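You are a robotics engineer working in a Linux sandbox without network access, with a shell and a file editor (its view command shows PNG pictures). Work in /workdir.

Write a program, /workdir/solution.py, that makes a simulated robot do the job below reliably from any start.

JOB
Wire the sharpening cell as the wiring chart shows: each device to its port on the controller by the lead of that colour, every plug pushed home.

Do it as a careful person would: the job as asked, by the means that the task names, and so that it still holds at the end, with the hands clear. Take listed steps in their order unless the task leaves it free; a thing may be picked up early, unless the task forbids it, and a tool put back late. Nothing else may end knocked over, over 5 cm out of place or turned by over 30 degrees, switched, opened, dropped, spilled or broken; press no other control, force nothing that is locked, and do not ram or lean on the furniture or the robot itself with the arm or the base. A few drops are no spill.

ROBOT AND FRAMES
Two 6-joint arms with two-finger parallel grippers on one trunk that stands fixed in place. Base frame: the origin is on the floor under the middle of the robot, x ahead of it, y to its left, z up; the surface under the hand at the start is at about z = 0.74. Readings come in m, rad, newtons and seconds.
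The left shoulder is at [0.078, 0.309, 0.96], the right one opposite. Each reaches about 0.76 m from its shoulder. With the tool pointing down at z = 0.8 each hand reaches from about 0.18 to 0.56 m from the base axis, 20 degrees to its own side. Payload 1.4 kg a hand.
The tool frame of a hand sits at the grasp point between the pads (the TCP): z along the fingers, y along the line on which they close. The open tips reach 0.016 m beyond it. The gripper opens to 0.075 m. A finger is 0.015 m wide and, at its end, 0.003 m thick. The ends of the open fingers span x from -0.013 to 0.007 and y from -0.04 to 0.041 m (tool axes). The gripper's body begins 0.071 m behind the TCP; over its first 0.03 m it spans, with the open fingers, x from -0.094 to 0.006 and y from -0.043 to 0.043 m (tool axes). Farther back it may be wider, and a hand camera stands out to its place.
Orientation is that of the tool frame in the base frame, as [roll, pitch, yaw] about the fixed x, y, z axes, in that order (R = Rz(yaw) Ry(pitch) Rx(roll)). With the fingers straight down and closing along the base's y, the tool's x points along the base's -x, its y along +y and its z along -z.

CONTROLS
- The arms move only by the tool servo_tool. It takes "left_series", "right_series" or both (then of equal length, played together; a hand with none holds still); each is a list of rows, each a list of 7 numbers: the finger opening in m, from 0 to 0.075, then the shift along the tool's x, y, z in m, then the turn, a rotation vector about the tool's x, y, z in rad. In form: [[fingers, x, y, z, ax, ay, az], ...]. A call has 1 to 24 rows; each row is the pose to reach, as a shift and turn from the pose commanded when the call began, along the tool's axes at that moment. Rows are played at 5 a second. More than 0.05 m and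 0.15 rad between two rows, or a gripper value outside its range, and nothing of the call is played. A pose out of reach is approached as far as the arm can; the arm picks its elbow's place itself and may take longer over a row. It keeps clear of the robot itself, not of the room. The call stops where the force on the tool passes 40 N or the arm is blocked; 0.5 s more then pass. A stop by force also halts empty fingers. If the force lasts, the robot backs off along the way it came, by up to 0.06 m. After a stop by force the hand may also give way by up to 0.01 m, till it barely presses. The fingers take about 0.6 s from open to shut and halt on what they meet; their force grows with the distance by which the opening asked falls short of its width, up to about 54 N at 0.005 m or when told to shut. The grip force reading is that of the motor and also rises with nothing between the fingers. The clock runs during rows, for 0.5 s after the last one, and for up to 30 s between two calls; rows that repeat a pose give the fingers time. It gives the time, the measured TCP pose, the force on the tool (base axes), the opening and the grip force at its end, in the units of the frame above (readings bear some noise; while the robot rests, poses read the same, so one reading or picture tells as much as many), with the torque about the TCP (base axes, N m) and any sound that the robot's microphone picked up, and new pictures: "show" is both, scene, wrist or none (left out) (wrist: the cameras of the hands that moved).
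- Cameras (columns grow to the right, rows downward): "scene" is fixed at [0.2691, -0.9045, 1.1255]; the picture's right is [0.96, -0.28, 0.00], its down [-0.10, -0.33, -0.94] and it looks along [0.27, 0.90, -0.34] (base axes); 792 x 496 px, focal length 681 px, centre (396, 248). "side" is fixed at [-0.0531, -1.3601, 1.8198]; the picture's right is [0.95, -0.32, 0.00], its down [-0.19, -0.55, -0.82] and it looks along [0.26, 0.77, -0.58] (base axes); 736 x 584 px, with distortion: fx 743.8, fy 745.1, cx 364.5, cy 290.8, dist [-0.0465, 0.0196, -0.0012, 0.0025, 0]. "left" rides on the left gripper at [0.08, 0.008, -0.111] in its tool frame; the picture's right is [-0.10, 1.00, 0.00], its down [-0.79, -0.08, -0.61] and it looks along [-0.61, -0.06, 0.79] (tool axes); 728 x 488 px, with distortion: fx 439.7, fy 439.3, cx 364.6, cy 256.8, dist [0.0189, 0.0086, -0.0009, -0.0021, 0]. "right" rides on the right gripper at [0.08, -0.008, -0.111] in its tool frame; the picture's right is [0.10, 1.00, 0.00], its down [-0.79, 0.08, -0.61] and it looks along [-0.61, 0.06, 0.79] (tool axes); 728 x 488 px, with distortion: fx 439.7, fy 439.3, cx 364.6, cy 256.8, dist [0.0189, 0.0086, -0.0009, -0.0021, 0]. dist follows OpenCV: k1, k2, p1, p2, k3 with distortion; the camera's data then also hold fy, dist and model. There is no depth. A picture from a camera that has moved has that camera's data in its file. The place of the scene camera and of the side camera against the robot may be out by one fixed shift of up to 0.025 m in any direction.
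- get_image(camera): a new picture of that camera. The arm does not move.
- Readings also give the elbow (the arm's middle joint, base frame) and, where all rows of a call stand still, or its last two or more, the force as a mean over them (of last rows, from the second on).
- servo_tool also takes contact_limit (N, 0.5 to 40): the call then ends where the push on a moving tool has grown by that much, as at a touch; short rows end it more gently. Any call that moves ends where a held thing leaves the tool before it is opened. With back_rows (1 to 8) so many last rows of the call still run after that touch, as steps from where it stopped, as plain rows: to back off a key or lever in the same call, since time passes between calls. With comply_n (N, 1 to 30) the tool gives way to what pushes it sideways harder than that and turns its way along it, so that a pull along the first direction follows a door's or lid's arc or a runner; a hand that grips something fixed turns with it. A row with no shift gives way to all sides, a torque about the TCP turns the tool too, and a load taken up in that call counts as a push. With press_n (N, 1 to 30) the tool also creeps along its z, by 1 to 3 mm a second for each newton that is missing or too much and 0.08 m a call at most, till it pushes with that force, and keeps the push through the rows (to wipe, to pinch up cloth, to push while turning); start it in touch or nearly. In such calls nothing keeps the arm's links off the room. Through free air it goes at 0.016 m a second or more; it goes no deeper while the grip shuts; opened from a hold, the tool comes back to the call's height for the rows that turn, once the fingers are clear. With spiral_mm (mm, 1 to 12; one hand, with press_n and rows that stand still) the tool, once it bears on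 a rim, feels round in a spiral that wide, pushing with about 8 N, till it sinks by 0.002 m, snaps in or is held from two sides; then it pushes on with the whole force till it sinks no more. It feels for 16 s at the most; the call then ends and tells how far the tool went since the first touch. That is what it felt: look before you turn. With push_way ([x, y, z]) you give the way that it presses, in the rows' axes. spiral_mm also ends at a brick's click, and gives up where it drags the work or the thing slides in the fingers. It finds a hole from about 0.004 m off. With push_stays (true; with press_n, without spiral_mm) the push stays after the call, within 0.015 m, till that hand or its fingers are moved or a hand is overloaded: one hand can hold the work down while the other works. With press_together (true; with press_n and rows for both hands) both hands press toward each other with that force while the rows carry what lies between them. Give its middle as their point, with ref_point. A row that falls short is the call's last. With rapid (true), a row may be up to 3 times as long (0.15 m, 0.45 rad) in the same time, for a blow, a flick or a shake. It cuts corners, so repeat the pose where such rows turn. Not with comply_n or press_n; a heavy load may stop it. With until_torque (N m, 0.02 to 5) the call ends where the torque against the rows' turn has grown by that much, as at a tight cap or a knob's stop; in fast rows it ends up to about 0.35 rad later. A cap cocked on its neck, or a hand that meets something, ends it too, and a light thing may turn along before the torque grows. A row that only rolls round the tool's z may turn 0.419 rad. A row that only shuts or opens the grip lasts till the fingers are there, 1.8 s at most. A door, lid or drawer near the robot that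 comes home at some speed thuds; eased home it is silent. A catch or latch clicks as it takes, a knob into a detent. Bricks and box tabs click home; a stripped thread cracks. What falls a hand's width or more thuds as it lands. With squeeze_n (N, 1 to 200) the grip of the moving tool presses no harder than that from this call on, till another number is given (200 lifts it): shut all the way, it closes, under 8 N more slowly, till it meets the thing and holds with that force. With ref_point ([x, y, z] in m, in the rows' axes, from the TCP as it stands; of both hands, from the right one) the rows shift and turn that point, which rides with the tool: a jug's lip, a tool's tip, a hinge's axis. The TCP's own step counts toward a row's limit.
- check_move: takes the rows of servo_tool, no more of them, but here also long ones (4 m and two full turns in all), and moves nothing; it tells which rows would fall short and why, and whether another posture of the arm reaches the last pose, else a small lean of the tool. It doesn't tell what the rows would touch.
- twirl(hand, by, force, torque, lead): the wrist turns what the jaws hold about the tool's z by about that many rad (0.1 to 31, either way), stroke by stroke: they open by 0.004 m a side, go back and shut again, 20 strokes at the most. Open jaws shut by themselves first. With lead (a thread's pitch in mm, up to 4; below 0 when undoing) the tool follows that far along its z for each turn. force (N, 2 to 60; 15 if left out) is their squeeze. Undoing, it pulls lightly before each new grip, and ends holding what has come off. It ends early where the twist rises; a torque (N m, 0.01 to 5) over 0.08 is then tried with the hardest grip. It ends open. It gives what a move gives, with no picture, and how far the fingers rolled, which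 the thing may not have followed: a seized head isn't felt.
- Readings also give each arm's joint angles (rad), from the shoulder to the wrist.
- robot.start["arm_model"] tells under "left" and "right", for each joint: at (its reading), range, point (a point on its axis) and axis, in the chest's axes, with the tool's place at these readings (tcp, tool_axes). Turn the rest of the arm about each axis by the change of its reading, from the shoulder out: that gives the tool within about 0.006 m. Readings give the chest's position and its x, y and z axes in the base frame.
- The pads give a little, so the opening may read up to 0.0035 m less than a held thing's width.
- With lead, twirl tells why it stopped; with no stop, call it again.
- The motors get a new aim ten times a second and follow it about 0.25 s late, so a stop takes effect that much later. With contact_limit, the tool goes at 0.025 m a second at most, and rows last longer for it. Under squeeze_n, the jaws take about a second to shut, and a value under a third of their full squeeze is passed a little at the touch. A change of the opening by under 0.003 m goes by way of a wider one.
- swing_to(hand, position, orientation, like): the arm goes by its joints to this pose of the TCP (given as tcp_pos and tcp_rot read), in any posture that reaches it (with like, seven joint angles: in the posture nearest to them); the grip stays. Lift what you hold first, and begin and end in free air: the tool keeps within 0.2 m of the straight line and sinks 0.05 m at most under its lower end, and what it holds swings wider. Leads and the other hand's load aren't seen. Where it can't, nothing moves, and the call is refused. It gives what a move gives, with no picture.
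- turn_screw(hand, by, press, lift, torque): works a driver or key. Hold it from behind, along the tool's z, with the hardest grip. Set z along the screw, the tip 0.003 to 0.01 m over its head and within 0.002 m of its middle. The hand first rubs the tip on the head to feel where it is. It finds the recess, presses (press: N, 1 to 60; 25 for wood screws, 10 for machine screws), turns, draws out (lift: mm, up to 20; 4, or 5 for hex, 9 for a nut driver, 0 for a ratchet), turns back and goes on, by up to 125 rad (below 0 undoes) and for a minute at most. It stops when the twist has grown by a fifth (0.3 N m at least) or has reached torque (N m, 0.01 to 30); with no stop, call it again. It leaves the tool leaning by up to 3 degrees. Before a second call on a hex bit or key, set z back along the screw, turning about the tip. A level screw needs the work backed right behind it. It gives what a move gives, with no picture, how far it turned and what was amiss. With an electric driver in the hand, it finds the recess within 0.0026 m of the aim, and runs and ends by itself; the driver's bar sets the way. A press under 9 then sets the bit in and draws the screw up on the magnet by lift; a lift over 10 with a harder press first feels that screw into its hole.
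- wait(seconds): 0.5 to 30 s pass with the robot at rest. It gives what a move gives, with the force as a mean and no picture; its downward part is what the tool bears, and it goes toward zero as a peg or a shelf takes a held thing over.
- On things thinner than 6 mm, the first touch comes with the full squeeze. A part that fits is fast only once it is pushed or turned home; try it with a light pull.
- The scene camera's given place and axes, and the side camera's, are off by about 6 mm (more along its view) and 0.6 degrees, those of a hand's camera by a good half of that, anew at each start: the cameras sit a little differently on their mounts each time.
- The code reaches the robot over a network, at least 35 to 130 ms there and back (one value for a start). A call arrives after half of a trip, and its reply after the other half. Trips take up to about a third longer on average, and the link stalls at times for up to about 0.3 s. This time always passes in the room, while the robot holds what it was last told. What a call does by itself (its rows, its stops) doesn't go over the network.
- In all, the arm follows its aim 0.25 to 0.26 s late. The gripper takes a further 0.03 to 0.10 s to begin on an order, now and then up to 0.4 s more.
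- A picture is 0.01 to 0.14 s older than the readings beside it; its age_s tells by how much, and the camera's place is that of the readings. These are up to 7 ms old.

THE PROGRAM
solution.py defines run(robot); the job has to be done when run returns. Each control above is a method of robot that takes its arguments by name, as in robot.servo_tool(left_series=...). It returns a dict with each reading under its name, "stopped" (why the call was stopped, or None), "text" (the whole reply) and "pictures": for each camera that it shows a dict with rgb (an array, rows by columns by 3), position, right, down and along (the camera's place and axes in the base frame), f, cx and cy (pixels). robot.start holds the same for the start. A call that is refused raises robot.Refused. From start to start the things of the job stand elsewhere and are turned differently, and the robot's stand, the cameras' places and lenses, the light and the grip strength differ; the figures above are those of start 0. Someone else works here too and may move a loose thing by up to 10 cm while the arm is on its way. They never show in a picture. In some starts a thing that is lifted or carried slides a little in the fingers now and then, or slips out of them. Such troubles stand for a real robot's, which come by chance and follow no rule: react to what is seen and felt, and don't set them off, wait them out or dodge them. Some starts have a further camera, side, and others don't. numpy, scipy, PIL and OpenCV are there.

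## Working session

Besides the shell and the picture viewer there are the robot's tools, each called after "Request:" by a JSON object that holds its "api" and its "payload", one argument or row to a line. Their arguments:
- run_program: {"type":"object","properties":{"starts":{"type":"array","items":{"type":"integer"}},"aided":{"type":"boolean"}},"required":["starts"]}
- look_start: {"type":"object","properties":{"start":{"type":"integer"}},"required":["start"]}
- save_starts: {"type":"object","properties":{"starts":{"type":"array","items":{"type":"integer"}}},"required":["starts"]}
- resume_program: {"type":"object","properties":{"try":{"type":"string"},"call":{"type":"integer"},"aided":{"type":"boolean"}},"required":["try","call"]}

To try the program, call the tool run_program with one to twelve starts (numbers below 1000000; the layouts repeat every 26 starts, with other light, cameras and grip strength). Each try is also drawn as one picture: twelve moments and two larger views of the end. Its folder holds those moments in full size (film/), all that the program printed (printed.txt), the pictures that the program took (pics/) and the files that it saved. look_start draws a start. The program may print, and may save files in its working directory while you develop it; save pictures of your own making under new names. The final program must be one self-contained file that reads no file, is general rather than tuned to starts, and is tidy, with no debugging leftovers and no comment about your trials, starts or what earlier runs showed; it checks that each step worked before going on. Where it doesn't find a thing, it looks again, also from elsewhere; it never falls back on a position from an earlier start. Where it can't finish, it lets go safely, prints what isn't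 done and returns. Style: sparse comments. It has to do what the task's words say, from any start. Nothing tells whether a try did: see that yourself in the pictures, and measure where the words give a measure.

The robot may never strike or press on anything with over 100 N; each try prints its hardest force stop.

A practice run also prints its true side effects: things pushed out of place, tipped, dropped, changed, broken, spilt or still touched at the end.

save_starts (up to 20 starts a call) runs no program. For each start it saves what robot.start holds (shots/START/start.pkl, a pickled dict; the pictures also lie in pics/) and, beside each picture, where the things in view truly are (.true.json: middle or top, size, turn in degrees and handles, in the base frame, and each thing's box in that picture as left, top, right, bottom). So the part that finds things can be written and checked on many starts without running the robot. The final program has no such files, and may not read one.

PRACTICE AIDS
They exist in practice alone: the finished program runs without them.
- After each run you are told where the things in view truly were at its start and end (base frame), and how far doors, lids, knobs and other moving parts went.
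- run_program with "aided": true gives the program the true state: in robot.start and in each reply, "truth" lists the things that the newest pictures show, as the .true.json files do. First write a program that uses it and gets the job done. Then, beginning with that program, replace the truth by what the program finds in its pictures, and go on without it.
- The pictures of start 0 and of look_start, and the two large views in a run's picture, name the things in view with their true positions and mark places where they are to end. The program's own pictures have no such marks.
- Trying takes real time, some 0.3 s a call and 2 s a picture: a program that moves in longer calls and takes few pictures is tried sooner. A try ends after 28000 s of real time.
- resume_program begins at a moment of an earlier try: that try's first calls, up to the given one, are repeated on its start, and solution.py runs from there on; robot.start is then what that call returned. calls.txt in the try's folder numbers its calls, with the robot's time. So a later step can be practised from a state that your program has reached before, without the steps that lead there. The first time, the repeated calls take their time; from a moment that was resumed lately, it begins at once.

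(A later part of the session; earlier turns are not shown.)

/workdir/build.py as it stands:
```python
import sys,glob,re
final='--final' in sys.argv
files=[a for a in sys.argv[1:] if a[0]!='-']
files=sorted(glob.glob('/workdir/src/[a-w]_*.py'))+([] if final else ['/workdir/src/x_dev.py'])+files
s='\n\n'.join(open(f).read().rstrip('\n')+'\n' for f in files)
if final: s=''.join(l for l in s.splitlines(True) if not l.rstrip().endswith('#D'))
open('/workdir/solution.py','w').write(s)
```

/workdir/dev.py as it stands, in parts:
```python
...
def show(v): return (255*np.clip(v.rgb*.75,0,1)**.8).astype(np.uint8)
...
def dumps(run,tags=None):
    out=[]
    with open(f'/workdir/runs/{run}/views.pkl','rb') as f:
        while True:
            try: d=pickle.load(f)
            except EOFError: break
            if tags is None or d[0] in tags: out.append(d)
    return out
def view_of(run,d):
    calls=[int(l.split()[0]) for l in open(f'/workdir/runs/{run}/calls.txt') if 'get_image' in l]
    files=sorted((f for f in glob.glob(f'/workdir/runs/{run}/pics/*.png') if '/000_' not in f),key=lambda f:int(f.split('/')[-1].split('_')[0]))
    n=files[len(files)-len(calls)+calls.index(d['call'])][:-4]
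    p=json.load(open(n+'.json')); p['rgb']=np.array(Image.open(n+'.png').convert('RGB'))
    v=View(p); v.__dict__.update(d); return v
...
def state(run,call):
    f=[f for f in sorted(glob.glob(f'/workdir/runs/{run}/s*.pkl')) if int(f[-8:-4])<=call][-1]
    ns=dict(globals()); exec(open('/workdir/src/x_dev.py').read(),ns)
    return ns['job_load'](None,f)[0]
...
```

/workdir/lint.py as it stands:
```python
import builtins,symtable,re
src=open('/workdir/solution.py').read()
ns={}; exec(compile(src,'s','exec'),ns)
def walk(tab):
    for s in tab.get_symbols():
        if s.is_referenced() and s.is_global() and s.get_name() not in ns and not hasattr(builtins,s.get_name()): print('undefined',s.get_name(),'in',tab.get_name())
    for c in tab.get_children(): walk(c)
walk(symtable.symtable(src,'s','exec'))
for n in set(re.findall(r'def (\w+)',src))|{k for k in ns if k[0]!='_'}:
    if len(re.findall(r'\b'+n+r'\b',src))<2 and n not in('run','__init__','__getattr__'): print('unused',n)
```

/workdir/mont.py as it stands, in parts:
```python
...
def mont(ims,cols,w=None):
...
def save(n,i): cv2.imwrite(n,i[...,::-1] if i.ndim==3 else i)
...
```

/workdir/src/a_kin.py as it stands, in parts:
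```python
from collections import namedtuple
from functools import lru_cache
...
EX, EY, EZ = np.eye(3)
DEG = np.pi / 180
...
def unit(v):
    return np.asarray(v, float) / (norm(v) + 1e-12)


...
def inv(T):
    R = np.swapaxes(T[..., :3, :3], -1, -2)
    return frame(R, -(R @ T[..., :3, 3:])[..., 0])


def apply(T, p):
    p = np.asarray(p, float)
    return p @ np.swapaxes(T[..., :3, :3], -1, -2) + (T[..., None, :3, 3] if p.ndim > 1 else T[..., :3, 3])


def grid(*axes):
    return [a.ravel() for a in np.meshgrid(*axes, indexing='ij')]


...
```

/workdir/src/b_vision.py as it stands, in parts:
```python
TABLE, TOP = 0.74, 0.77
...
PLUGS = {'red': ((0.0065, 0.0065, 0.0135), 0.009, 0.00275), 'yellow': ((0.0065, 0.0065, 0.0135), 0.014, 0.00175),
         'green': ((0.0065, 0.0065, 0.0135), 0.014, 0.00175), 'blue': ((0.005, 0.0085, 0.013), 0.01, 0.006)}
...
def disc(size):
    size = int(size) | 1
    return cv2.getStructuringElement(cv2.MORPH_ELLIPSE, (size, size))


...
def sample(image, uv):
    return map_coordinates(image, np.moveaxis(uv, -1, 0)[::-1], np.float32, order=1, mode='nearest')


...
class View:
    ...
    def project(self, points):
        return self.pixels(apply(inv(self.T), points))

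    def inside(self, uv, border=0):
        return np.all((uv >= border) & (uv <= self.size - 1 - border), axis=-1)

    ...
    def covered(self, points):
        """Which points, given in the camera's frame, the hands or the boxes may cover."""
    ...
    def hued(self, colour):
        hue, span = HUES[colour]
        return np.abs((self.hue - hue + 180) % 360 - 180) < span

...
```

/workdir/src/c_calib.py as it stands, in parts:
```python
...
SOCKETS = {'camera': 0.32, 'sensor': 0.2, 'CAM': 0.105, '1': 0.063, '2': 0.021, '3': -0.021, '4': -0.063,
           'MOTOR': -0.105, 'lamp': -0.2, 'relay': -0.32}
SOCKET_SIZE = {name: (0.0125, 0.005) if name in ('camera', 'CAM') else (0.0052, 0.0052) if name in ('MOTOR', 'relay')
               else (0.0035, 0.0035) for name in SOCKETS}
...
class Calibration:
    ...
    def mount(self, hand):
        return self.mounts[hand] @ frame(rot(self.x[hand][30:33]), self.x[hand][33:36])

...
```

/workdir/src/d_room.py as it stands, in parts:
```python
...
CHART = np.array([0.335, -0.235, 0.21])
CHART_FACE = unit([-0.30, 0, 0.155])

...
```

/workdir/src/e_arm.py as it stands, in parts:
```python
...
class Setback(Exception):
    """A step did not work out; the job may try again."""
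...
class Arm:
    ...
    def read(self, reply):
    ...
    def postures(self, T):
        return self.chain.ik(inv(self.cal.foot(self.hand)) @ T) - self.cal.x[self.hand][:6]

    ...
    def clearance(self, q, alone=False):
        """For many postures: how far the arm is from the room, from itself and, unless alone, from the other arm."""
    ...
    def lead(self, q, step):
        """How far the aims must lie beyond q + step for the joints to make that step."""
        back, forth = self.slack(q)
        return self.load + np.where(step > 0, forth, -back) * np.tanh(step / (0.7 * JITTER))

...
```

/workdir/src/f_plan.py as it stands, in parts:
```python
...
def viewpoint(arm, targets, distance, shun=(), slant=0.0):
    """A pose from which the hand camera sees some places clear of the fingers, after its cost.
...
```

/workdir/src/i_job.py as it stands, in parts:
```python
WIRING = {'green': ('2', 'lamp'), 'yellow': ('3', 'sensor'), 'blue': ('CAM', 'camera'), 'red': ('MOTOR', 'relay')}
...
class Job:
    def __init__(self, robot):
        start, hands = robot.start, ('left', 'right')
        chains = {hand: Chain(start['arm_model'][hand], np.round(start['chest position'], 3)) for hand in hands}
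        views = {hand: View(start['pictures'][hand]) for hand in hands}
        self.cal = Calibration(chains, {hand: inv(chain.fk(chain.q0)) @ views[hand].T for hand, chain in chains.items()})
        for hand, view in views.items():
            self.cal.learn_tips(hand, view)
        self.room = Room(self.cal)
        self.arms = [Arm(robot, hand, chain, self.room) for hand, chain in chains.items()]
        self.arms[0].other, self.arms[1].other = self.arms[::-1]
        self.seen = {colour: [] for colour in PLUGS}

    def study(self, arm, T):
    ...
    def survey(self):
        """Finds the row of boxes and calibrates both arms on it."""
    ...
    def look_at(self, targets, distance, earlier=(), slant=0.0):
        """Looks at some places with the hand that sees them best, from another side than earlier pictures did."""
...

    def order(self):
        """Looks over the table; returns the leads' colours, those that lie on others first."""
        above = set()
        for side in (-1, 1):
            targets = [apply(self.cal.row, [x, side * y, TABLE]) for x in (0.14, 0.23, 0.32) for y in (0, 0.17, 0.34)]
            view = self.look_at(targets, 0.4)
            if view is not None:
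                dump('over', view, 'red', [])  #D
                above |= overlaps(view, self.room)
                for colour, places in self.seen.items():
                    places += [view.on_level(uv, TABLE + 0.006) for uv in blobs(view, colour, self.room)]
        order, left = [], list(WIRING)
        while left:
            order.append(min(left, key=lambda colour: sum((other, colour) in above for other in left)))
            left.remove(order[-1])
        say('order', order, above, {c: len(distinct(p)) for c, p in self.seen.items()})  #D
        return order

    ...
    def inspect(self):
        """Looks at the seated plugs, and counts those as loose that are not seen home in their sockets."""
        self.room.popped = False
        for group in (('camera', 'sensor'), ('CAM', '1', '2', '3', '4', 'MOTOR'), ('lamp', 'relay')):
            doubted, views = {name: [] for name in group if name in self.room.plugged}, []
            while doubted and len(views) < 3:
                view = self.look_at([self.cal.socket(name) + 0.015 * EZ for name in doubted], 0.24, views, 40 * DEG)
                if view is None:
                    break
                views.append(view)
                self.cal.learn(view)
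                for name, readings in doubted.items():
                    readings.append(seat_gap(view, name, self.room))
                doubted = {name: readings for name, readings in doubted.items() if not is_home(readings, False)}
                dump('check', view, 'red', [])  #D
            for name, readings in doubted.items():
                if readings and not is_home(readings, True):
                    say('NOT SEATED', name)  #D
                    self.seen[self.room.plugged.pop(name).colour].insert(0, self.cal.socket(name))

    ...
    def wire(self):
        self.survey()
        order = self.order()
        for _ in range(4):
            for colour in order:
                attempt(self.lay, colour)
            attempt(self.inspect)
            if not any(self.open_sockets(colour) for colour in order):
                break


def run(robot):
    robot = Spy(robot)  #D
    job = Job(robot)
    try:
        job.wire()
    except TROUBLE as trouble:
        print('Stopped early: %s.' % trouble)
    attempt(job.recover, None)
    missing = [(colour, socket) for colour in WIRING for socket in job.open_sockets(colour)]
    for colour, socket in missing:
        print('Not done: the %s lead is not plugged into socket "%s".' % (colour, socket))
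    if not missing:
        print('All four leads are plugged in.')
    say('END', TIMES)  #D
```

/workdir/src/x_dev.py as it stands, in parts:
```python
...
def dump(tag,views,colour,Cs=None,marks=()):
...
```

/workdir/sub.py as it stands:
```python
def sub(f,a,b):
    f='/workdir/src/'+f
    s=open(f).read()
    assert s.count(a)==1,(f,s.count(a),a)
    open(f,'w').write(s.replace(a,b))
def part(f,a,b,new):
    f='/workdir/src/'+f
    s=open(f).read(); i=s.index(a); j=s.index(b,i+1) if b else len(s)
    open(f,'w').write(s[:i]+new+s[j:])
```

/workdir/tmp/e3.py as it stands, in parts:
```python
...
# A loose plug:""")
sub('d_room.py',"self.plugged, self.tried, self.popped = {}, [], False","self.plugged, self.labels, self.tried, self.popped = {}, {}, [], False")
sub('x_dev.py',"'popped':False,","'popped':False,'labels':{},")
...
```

```bash
cd /workdir && cat > tmp/c1.py <<'E'
from dev import *
UP=np.cross(CHART_FACE,EY); UP*=np.sign(UP[2])
def rect(v,cal,step=.002):
    s,t=np.meshgrid(np.arange(.26,-.27,-step),np.arange(.38,-.02,-step))
    P=apply(cal.row,(np.array([CHART[0],0,TABLE])+s[...,None]*EY+t[...,None]*UP).reshape(-1,3))
    uv=v.project(P); im=show(v)
    o=np.stack([sample(im[...,k].astype(np.float32),uv) for k in range(3)],-1)
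    o[~v.inside(uv)]=0
    o[v.covered(apply(inv(v.T),P))]*=.5
    return o.reshape(s.shape+(3,)).astype(np.uint8)
if __name__=='__main__':
    ims=[]
    for run in ('042_start1001','042_start1003','042_start1011'):
        job=state(run,60)
        D=dumps(run,['survey','over'])
        vs=[view_of(run,d[3][0]) for d in D]
        R=[rect(v,job.cal) for v in vs]
        k=np.argsort([-(r.max(2)>100).mean() for r in R])[:5]
        print(run,job.cal.place,k)
        ims+=[R[i] for i in k]
    save('tmp/a.png',mont(ims,5,None))
E
PYTHONPATH=$PYTHONPATH:. python3 tmp/c1.py
```

```text
042_start1001 [0.403 0.019] [13 12  7  1  0]
042_start1003 [ 0.349 -0.034] [13 12  7  1  0]
042_start1011 [ 0.36  -0.088] [12 13  1  7  6]
```

View /workdir/tmp/a.png

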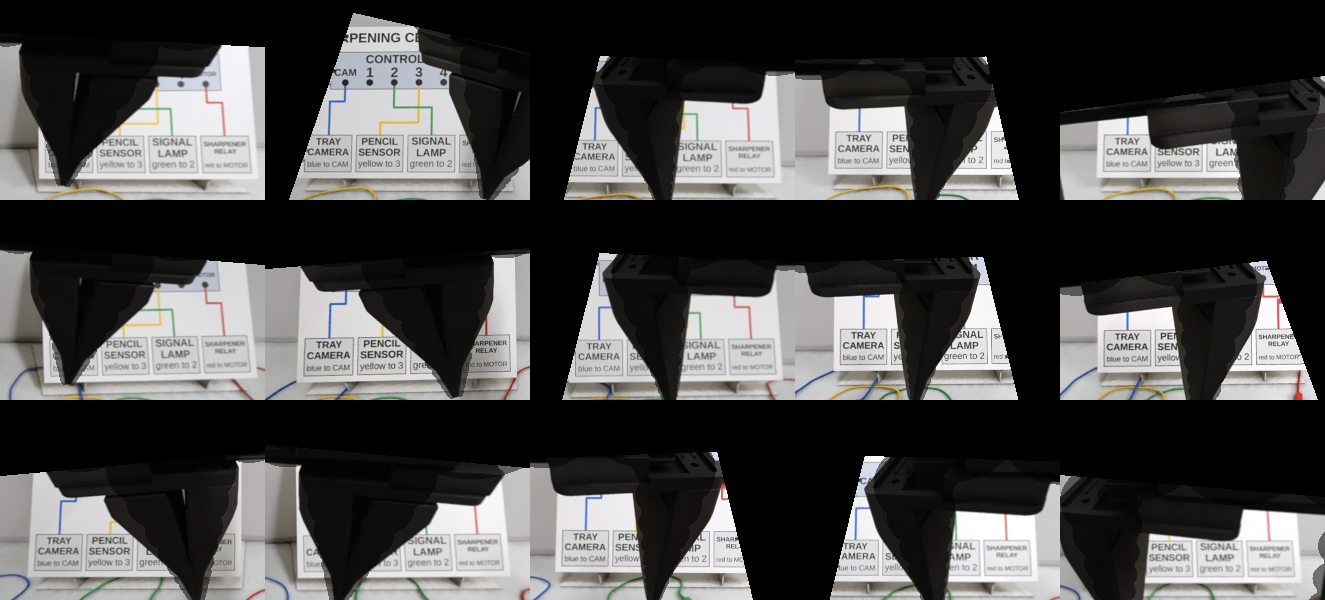

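```bash
cd /workdir && cat > tmp/e2.py <<'E'
from sub import *
s=open('src/g_find.py').read()
s+='''

def on_chart(cal, across, up):
    return apply(cal.row, np.multiply.outer(across, EY) + np.multiply.outer(up, CHART_UP) + [CHART[0], 0, TABLE])


def port_dots(grey):
    """The first and last of the six dots in a row that a flattened picture of the chart shows, or None."""
    dark = (grey < 0.6 * cv2.morphologyEx(grey, cv2.MORPH_CLOSE, disc(27))).astype(np.uint8)
    _, _, stats, dots = cv2.connectedComponentsWithStats(cv2.morphologyEx(dark, cv2.MORPH_OPEN, disc(9)))
    dots = dots[(stats[:, 4] > 60) & (stats[:, 4] < 320)]
    for first, last in permutations(dots, 2):
        if (np.abs(last - first - [245, 0]) < [25, 15]).all():
            if (cKDTree(dots).query(np.linspace(first, last, len(PORTS)))[0] < 5).sum() >= len(PORTS) - 1:
                return first, last
    return None


def read_chart(view, cal):
    """For each colour whose line a picture of the chart shows clearly: the port and the device at its ends.

    The chart draws the ports as a row of dots above a row of devices, both in their order on the table.
    """
    uv = view.project(on_chart(cal, *np.meshgrid(np.arange(0.22, -0.26, -0.001), np.arange(0.3, 0.07, -0.001))))
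    dots = port_dots(sample(view.grey, uv))
    if dots is None:
        return {}
    along = (dots[1] - dots[0]) / (len(PORTS) - 1)
    wiring, down = {}, np.array([-along[1], along[0]])
    for colour in PLUGS:
        ink, ends = sample(view.sat * view.val * view.hued(colour), uv), []
        for names, pitch, below in ((PORTS, 1.0, 0.45), (DEVICES, 2.08, 1.88)):
            x, aside, y = grid((np.arange(len(names)) - (len(names) - 1) / 2) * pitch, np.arange(-8, 9) * 0.03,
                               below + np.arange(-3, 4) * 0.03)
            stubs = sample(ink, np.mean(dots, axis=0) + np.outer(x + aside, along) + np.outer(y, down))
            stubs = stubs.reshape(len(names), 17, 7).mean(2).max(1)
            say('stubs', colour, stubs)  #D
            if stubs.max() > 0.08 + 2 * np.sort(stubs)[-2]:
                ends.append(names[stubs.argmax()])
        if len(ends) == 2 and SOCKET_SIZE[ends[0]] == SOCKET_SIZE[ends[1]]:
            wiring[colour] = tuple(ends)
    return wiring
'''
open('src/g_find.py','w').write(s)
sub('d_room.py',"CHART_FACE = unit([-0.30, 0, 0.155])","CHART_FACE, CHART_UP = unit([-0.30, 0, 0.155]), unit([0.155, 0, 0.30])")
sub('c_calib.py',"SOCKET_SIZE = {","PORTS, DEVICES = ('CAM', '1', '2', '3', '4', 'MOTOR'), ('camera', 'sensor', 'lamp', 'relay')\nSOCKET_SIZE = {")
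E
PYTHONPATH=$PYTHONPATH:. python3 tmp/e2.py; sed -n 1,9p src/c_calib.py
cat > tmp/c2.py <<'E'
from dev import *
import collections,sys
S=[]
def say(*a): S.append(a)
read_chart.__globals__['say']=say
W={'green': ('2', 'lamp'), 'yellow': ('3', 'sensor'), 'blue': ('CAM', 'camera'), 'red': ('MOTOR', 'relay')}
cnt=collections.Counter(); best=collections.defaultdict(list); sec=collections.defaultdict(list)
for run in sorted(glob.glob('runs/04[12]_*')):
    run=run[5:]; job=state(run,60)
    for d in dumps(run,['over','find','check','tow']):
        d=d[3][0]
        T=d['T']; c=apply(inv(T),on_chart(job.cal,np.array([.1,-.14]),np.array([.22,.22])))
        if (np.abs(c[:,0]/c[:,2])>.8).any() or (np.abs(c[:,1]/c[:,2])>.55).any() or (c[:,2]<0).any(): continue
        v=view_of(run,d); S.clear(); w=read_chart(v,job.cal)
        cnt[(len(S)>0,sum(W[c]==e for c,e in w.items()),sum(W[c]!=e for c,e in w.items()))]+=1
        for k,(_,c,st) in enumerate(S):
            names=(PORTS,DEVICES)[k%2]; i=names.index(W[c][k%2]); best[c].append(st[i]); sec[c].append(np.delete(st,i).max())
print(cnt)
for c in best: print(c,np.percentile(best[c],[0,10,25,50,100]),np.percentile(sec[c],[50,90,100]))
E
PYTHONPATH=$PYTHONPATH:. timeout 550 python3 tmp/c2.py
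```

```text
# The row of boxes, in its own frame: the origin lies amid the controller's ports, y runs along the sockets.
SOCKETS = {'camera': 0.32, 'sensor': 0.2, 'CAM': 0.105, '1': 0.063, '2': 0.021, '3': -0.021, '4': -0.063,
           'MOTOR': -0.105, 'lamp': -0.2, 'relay': -0.32}
PORTS, DEVICES = ('CAM', '1', '2', '3', '4', 'MOTOR'), ('camera', 'sensor', 'lamp', 'relay')
SOCKET_SIZE = {name: (0.0125, 0.005) if name in ('camera', 'CAM') else (0.0052, 0.0052) if name in ('MOTOR', 'relay')
               else (0.0035, 0.0035) for name in SOCKETS}
MARKS = np.array([[0, y, TOP] for y in SOCKETS.values()] + [[0.031, 0.008 * k - 0.06, TOP] for k in range(16)])
MARK_SIZE = np.array(list(SOCKET_SIZE.values()) + [(0.02, 0.0025)] * 16)

Counter({(False, 0, 0): 219, (True, 3, 0): 6, (True, 4, 0): 5, (True, 0, 0): 1, (True, 2, 0): 1})
red [0.005 0.046 0.364 0.414 0.519] [0.014 0.02  0.023]
yellow [0.    0.384 0.576 0.638 0.79 ] [0.003 0.042 0.851]
green [0.    0.074 0.199 0.269 0.316] [0.001 0.02  0.381]
blue [0.    0.001 0.007 0.415 0.569] [0.007 0.025 0.048]
```

```bash
cd /workdir && tail -45 src/g_find.py && grep -n "WIRING" src/*.py | cut -c1-160
```

```text
        count += (jaws & thinner(mask, 19)).sum()
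    if count: say('in jaws', count)  #D
    return count > 150


def on_chart(cal, across, up):
    return apply(cal.row, np.multiply.outer(across, EY) + np.multiply.outer(up, CHART_UP) + [CHART[0], 0, TABLE])


def port_dots(grey):
    """The first and last of the six dots in a row that a flattened picture of the chart shows, or None."""
    dark = (grey < 0.6 * cv2.morphologyEx(grey, cv2.MORPH_CLOSE, disc(27))).astype(np.uint8)
    _, _, stats, dots = cv2.connectedComponentsWithStats(cv2.morphologyEx(dark, cv2.MORPH_OPEN, disc(9)))
    dots = dots[(stats[:, 4] > 60) & (stats[:, 4] < 320)]
    for first, last in permutations(dots, 2):
        if (np.abs(last - first - [245, 0]) < [25, 15]).all():
            if (cKDTree(dots).query(np.linspace(first, last, len(PORTS)))[0] < 5).sum() >= len(PORTS) - 1:
                return first, last
    return None


def read_chart(view, cal):
    """For each colour whose line a picture of the chart shows clearly: the port and the device at its ends.

    The chart draws the ports as a row of dots above a row of devices, both in their order on the table.
    """
    uv = view.project(on_chart(cal, *np.meshgrid(np.arange(0.22, -0.26, -0.001), np.arange(0.3, 0.07, -0.001))))
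    dots = port_dots(sample(view.grey, uv))
    if dots is None:
        return {}
    along = (dots[1] - dots[0]) / (len(PORTS) - 1)
    wiring, down = {}, np.array([-along[1], along[0]])
    for colour in PLUGS:
        ink, ends = sample(view.sat * view.val * view.hued(colour), uv), []
        for names, pitch, below in ((PORTS, 1.0, 0.45), (DEVICES, 2.08, 1.88)):
            x, aside, y = grid((np.arange(len(names)) - (len(names) - 1) / 2) * pitch, np.arange(-8, 9) * 0.03,
                               below + np.arange(-3, 4) * 0.03)
            stubs = sample(ink, np.mean(dots, axis=0) + np.outer(x + aside, along) + np.outer(y, down))
            stubs = stubs.reshape(len(names), 17, 7).mean(2).max(1)
            say('stubs', colour, stubs)  #D
            if stubs.max() > 0.08 + 2 * np.sort(stubs)[-2]:
                ends.append(names[stubs.argmax()])
        if len(ends) == 2 and SOCKET_SIZE[ends[0]] == SOCKET_SIZE[ends[1]]:
            wiring[colour] = tuple(ends)
    return wiring
src/i_job.py:1:WIRING = {'green': ('2', 'lamp'), 'yellow': ('3', 'sensor'), 'blue': ('CAM', 'camera'), 'red': ('MOTOR', 'relay')}
src/i_job.py:98:        order, left = [], list(WIRING)
src/i_job.py:106:        return [name for name in WIRING[colour] if name not in self.room.plugged]
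src/i_job.py:109:        return np.mean([self.cal.socket(name) for name in WIRING[colour]], axis=0)
src/i_job.py:151:            options += [(cost + fits[arm.other if front else arm, name] + 6 * (name != WIRING[colour][0])
src/i_job.py:164:        ends = [self.cal.socket(name) + 0.06 * EZ for name in WIRING[colour] if name in room.plugged]
src/i_job.py:191:        seated = [self.cal.socket(name) - 0.04 * EX for name in WIRING[colour] if behind and name in self.room.plugged]
src/i_job.py:297:    missing = [(colour, socket) for colour in WIRING for socket in job.open_sockets(colour)]
```

```bash
cd /workdir && cat > tmp/e3.py <<'E'
from sub import *
s=open('src/i_job.py').read()
s=s.split('\n',1)[1].replace('list(WIRING)','sorted(self.wiring, key=self.outness)').replace('for colour in WIRING for socket in job','for colour in job.wiring for socket in job').replace('WIRING[','self.wiring[')
open('src/i_job.py','w').write(s)
sub('i_job.py',"        self.seen = {colour: [] for colour in PLUGS}\n","        self.wiring, self.seen = {}, {colour: [] for colour in PLUGS}\n")
sub('i_job.py','''    def order(self):
''','''    def learn_wiring(self):
        """Reads the chart, until two pictures agree on every lead."""
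        targets = on_chart(self.cal, *grid(np.linspace(-0.18, 0.15, 5), (0.13, 0.19, 0.245)))
        views, readings = [], Counter()
        for k in range(10):
            view = self.look_at(targets, 0.42 - 0.04 * (k % 3), views[-2:], 65 * DEG)
            if view is not None:
                views.append(view)
                readings.update(read_chart(view, self.cal).items())
                dump('chart', view, 'red', [])  #D
                say('chart', view.hand, view.T[:3, 3], sorted(readings.values()))  #D
            wiring = {colour: ends for (colour, ends), count in readings.most_common()[::-1] if count > (k < 5)}
            if len(set(sum(wiring.values(), ()))) == 2 * len(PLUGS):
                self.wiring = dict(sorted(wiring.items(), key=lambda lead: abs(SOCKETS[lead[1][0]] - 0.001)))
                say('wiring', self.wiring)  #D
                return
        raise Setback('the wiring chart could not be read')

    def order(self):
''')
sub('i_job.py','sorted(self.wiring, key=self.outness)','list(self.wiring)')
sub('i_job.py',"        self.survey()\n","        self.survey()\n        self.learn_wiring()\n")
sub('i_job.py',"(('camera', 'sensor'), ('CAM', '1', '2', '3', '4', 'MOTOR'), ('lamp', 'relay'))","(DEVICES[:2], PORTS, DEVICES[2:])")
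sub('i_job.py',"""    if not missing:
        print('All four leads are plugged in.')
""","""    if not job.wiring:
        print('Not done: no lead is plugged in.')
    elif not missing:
        print('All four leads are plugged in.')
""")
sub('a_kin.py',"from collections import namedtuple","from collections import Counter, namedtuple")
E
PYTHONPATH=$PYTHONPATH:. python3 tmp/e3.py; python3 build.py; python3 lint.py | grep -v "in top"
cat > tmp/c3.py <<'E'
from dev import *
for run in ('042_start1001','042_start1002','042_start1003','042_start1011','041_start78','041_start80','041_start84'):
    job=state(run,40); targets=on_chart(job.cal,*grid(np.linspace(-0.18, 0.15, 5), (0.13, 0.19, 0.245)))
    for arm in job.arms:
      shun=[]
      for dist in (.42,.38):
        c,T=viewpoint(arm,targets,dist,shun,65*DEG); C=T@job.cal.mount(arm.hand); s=apply(inv(C),targets); x,y=s[:,0]/s[:,2],s[:,1]/s[:,2]
        shun.append(unit(targets.mean(0)-C[:3,3]))
        print(run[-4:],job.cal.place.round(2),arm.hand[0],'%.2f'%c,T[:3,3].round(2),T[:3,2].round(2),'x %.2f %.2f y %.2f %.2f'%(x.min(),x.max(),y.min(),y.max()),'hid',(np.minimum(y+.2-1.2*abs(x),1)>0.05).sum(),'clear %.3f'%arm.clearance(arm.postures(T)[None],True)[0])
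E
PYTHONPATH=$PYTHONPATH:. python3 tmp/c3.py
```

```text
unused job_load
unused LOG
unused NUM
1001 [0.4  0.02] l 0.61 [0.58 0.07 1.04] [ 0.71 -0.29 -0.65] x -0.38 0.47 y -0.57 -0.04 hid 0 clear 0.242
1001 [0.4  0.02] l 4.44 [0.64 0.12 1.04] [ 0.7  -0.3  -0.65] x -0.29 0.52 y -0.92 -0.00 hid 2 clear 0.205
1001 [0.4  0.02] r 0.41 [ 0.59 -0.13  1.04] [ 0.61  0.46 -0.65] x -0.48 0.32 y -0.51 -0.05 hid 0 clear 0.158
1001 [0.4  0.02] r 2.39 [0.6  0.   1.02] [ 0.76  0.09 -0.65] x -0.47 0.48 y -0.69 -0.01 hid 0 clear 0.226
1002 [ 0.4  -0.13] l inf [ 0.94 -0.16  1.17] [-0.39  0.26 -0.88] x -0.05 0.05 y -0.87 0.13 hid 5 clear nan
1002 [ 0.4  -0.13] l inf [ 0.92 -0.16  1.13] [-0.39  0.26 -0.88] x -0.06 0.05 y -0.96 0.17 hid 6 clear nan
1002 [ 0.4  -0.13] r 0.25 [ 0.56 -0.19  1.05] [ 0.71  0.15 -0.69] x -0.46 0.40 y -0.50 -0.11 hid 0 clear 0.208
1002 [ 0.4  -0.13] r 1.99 [ 0.6  -0.09  1.03] [ 0.76 -0.1  -0.65] x -0.41 0.53 y -0.77 -0.02 hid 0 clear 0.218
1003 [ 0.35 -0.03] l 0.25 [0.55 0.08 1.05] [ 0.61 -0.46 -0.65] x -0.32 0.48 y -0.50 -0.06 hid 0 clear 0.223
1003 [ 0.35 -0.03] l 1.51 [ 0.55 -0.04  1.03] [ 0.76 -0.09 -0.65] x -0.48 0.47 y -0.68 -0.01 hid 0 clear 0.210
1003 [ 0.35 -0.03] r 0.21 [ 0.54 -0.15  1.05] [ 0.64  0.33 -0.69] x -0.47 0.35 y -0.49 -0.14 hid 0 clear 0.179
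1003 [ 0.35 -0.03] r 1.31 [ 0.55 -0.05  1.03] [ 0.76  0.09 -0.65] x -0.48 0.48 y -0.69 -0.01 hid 0 clear 0.230
1011 [ 0.36 -0.09] l 0.32 [0.55 0.02 1.04] [ 0.61 -0.46 -0.65] x -0.32 0.48 y -0.50 -0.06 hid 0 clear 0.215
1011 [ 0.36 -0.09] l 3.03 [ 0.57 -0.05  1.02] [ 0.71 -0.29 -0.65] x -0.42 0.52 y -0.60 -0.01 hid 0 clear 0.231
1011 [ 0.36 -0.09] r 0.21 [ 0.53 -0.14  1.05] [ 0.71  0.15 -0.69] x -0.46 0.40 y -0.50 -0.11 hid 0 clear 0.207
1011 [ 0.36 -0.09] r 1.60 [ 0.59 -0.22  1.03] [ 0.61  0.46 -0.65] x -0.55 0.35 y -0.52 -0.03 hid 0 clear 0.150
rt78 [ 0.3  -0.08] l 0.23 [0.48 0.01 1.05] [ 0.64 -0.33 -0.69] x -0.35 0.47 y -0.49 -0.14 hid 0 clear 0.227
rt78 [ 0.3  -0.08] l 1.61 [ 0.49 -0.09  1.03] [ 0.76 -0.09 -0.65] x -0.48 0.48 y -0.68 -0.01 hid 0 clear 0.205
rt78 [ 0.3  -0.08] r 0.21 [ 0.49 -0.19  1.05] [ 0.64  0.33 -0.69] x -0.47 0.36 y -0.49 -0.14 hid 0 clear 0.176
rt78 [ 0.3  -0.08] r 0.83 [ 0.51 -0.07  1.03] [ 0.72 -0.04 -0.69] x -0.46 0.49 y -0.60 -0.08 hid 0 clear 0.228
rt80 [0.4  0.02] l 0.46 [0.6  0.13 1.04] [ 0.61 -0.46 -0.65] x -0.32 0.48 y -0.50 -0.06 hid 0 clear 0.218
rt80 [0.4  0.02] l 2.37 [0.6  0.   1.03] [ 0.76 -0.09 -0.65] x -0.48 0.48 y -0.68 -0.01 hid 0 clear 0.204
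rt80 [0.4  0.02] r 0.64 [ 0.58 -0.06  1.04] [ 0.71  0.29 -0.65] x -0.47 0.39 y -0.57 -0.04 hid 0 clear 0.180
rt80 [0.4  0.02] r 3.93 [ 0.64 -0.11  1.03] [ 0.7   0.3  -0.65] x -0.52 0.29 y -0.92 -0.01 hid 2 clear 0.168
rt84 [ 0.4  -0.03] l 0.45 [0.6  0.08 1.04] [ 0.61 -0.46 -0.65] x -0.32 0.48 y -0.50 -0.06 hid 0 clear 0.219
rt84 [ 0.4  -0.03] l 2.91 [0.61 0.01 1.03] [ 0.71 -0.29 -0.65] x -0.42 0.53 y -0.60 -0.01 hid 0 clear 0.231
rt84 [ 0.4  -0.03] r 0.59 [ 0.57 -0.12  1.04] [ 0.71  0.29 -0.65] x -0.47 0.39 y -0.57 -0.04 hid 0 clear 0.183
rt84 [ 0.4  -0.03] r 3.70 [ 0.64 -0.17  1.03] [ 0.7   0.3  -0.65] x -0.52 0.29 y -0.92 -0.00 hid 2 clear 0.172
```

```bash
cd /workdir && cat > tmp/e4.py <<'E'
from sub import *
sub('i_job.py',"0.42 - 0.04 * (k % 3)","(0.46, 0.5, 0.42)[k % 3]")
sub('i_job.py',"dict(sorted(wiring.items(), key=lambda lead: abs(SOCKETS[lead[1][0]] - 0.001)))","wiring")
sub('i_job.py',"        order, left = [], list(self.wiring)\n","        order, left = [], sorted(self.wiring, key=lambda colour: (abs(SOCKETS[self.wiring[colour][0]]), colour))\n")
sub('i_job.py',"returns the leads' colours, those that lie on others first.","returns the leads' colours: those that lie on others first, then by the inner ports.")
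sub('i_job.py','"""Reads the chart, until two pictures agree on every lead."""','"""Reads the chart until two pictures agree on every lead; after five looks one clear picture will do."""')
E
PYTHONPATH=$PYTHONPATH:. python3 tmp/e4.py; python3 build.py; python3 lint.py | grep -v "in top"; PYTHONPATH=$PYTHONPATH:. sed -i 's/(.42,.38)/(.46,.5)/' tmp/c3.py; PYTHONPATH=$PYTHONPATH:. python3 tmp/c3.py | awk 'NR%2==1' | cut -c1-150 | head -8; cp -r src old/src_043
```

```text
unused job_load
unused LOG
unused NUM
1001 [0.4  0.02] l 0.23 [0.57 0.15 1.06] [ 0.61 -0.46 -0.65] x -0.30 0.43 y -0.48 -0.08 hid 0 clear 0.222
1001 [0.4  0.02] r 0.15 [ 0.56 -0.14  1.05] [ 0.61  0.46 -0.65] x -0.43 0.30 y -0.49 -0.08 hid 0 clear 0.172
1002 [ 0.4  -0.13] l 0.53 [ 0.56 -0.    1.06] [ 0.61 -0.46 -0.65] x -0.30 0.43 y -0.48 -0.08 hid 0 clear 0.183
1002 [ 0.4  -0.13] r 0.09 [ 0.53 -0.19  1.07] [ 0.71  0.15 -0.69] x -0.41 0.36 y -0.48 -0.13 hid 0 clear 0.223
1003 [ 0.35 -0.03] l 0.11 [0.51 0.07 1.07] [ 0.64 -0.33 -0.69] x -0.33 0.42 y -0.47 -0.16 hid 0 clear 0.247
1003 [ 0.35 -0.03] r 0.10 [ 0.48 -0.09  1.07] [ 0.71  0.15 -0.69] x -0.42 0.36 y -0.48 -0.13 hid 0 clear 0.223
1011 [ 0.36 -0.09] l 0.14 [0.52 0.04 1.05] [ 0.61 -0.46 -0.65] x -0.30 0.43 y -0.49 -0.08 hid 0 clear 0.207
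1011 [ 0.36 -0.09] r 0.09 [ 0.49 -0.15  1.07] [ 0.71  0.15 -0.69] x -0.41 0.36 y -0.48 -0.13 hid 0 clear 0.222
```

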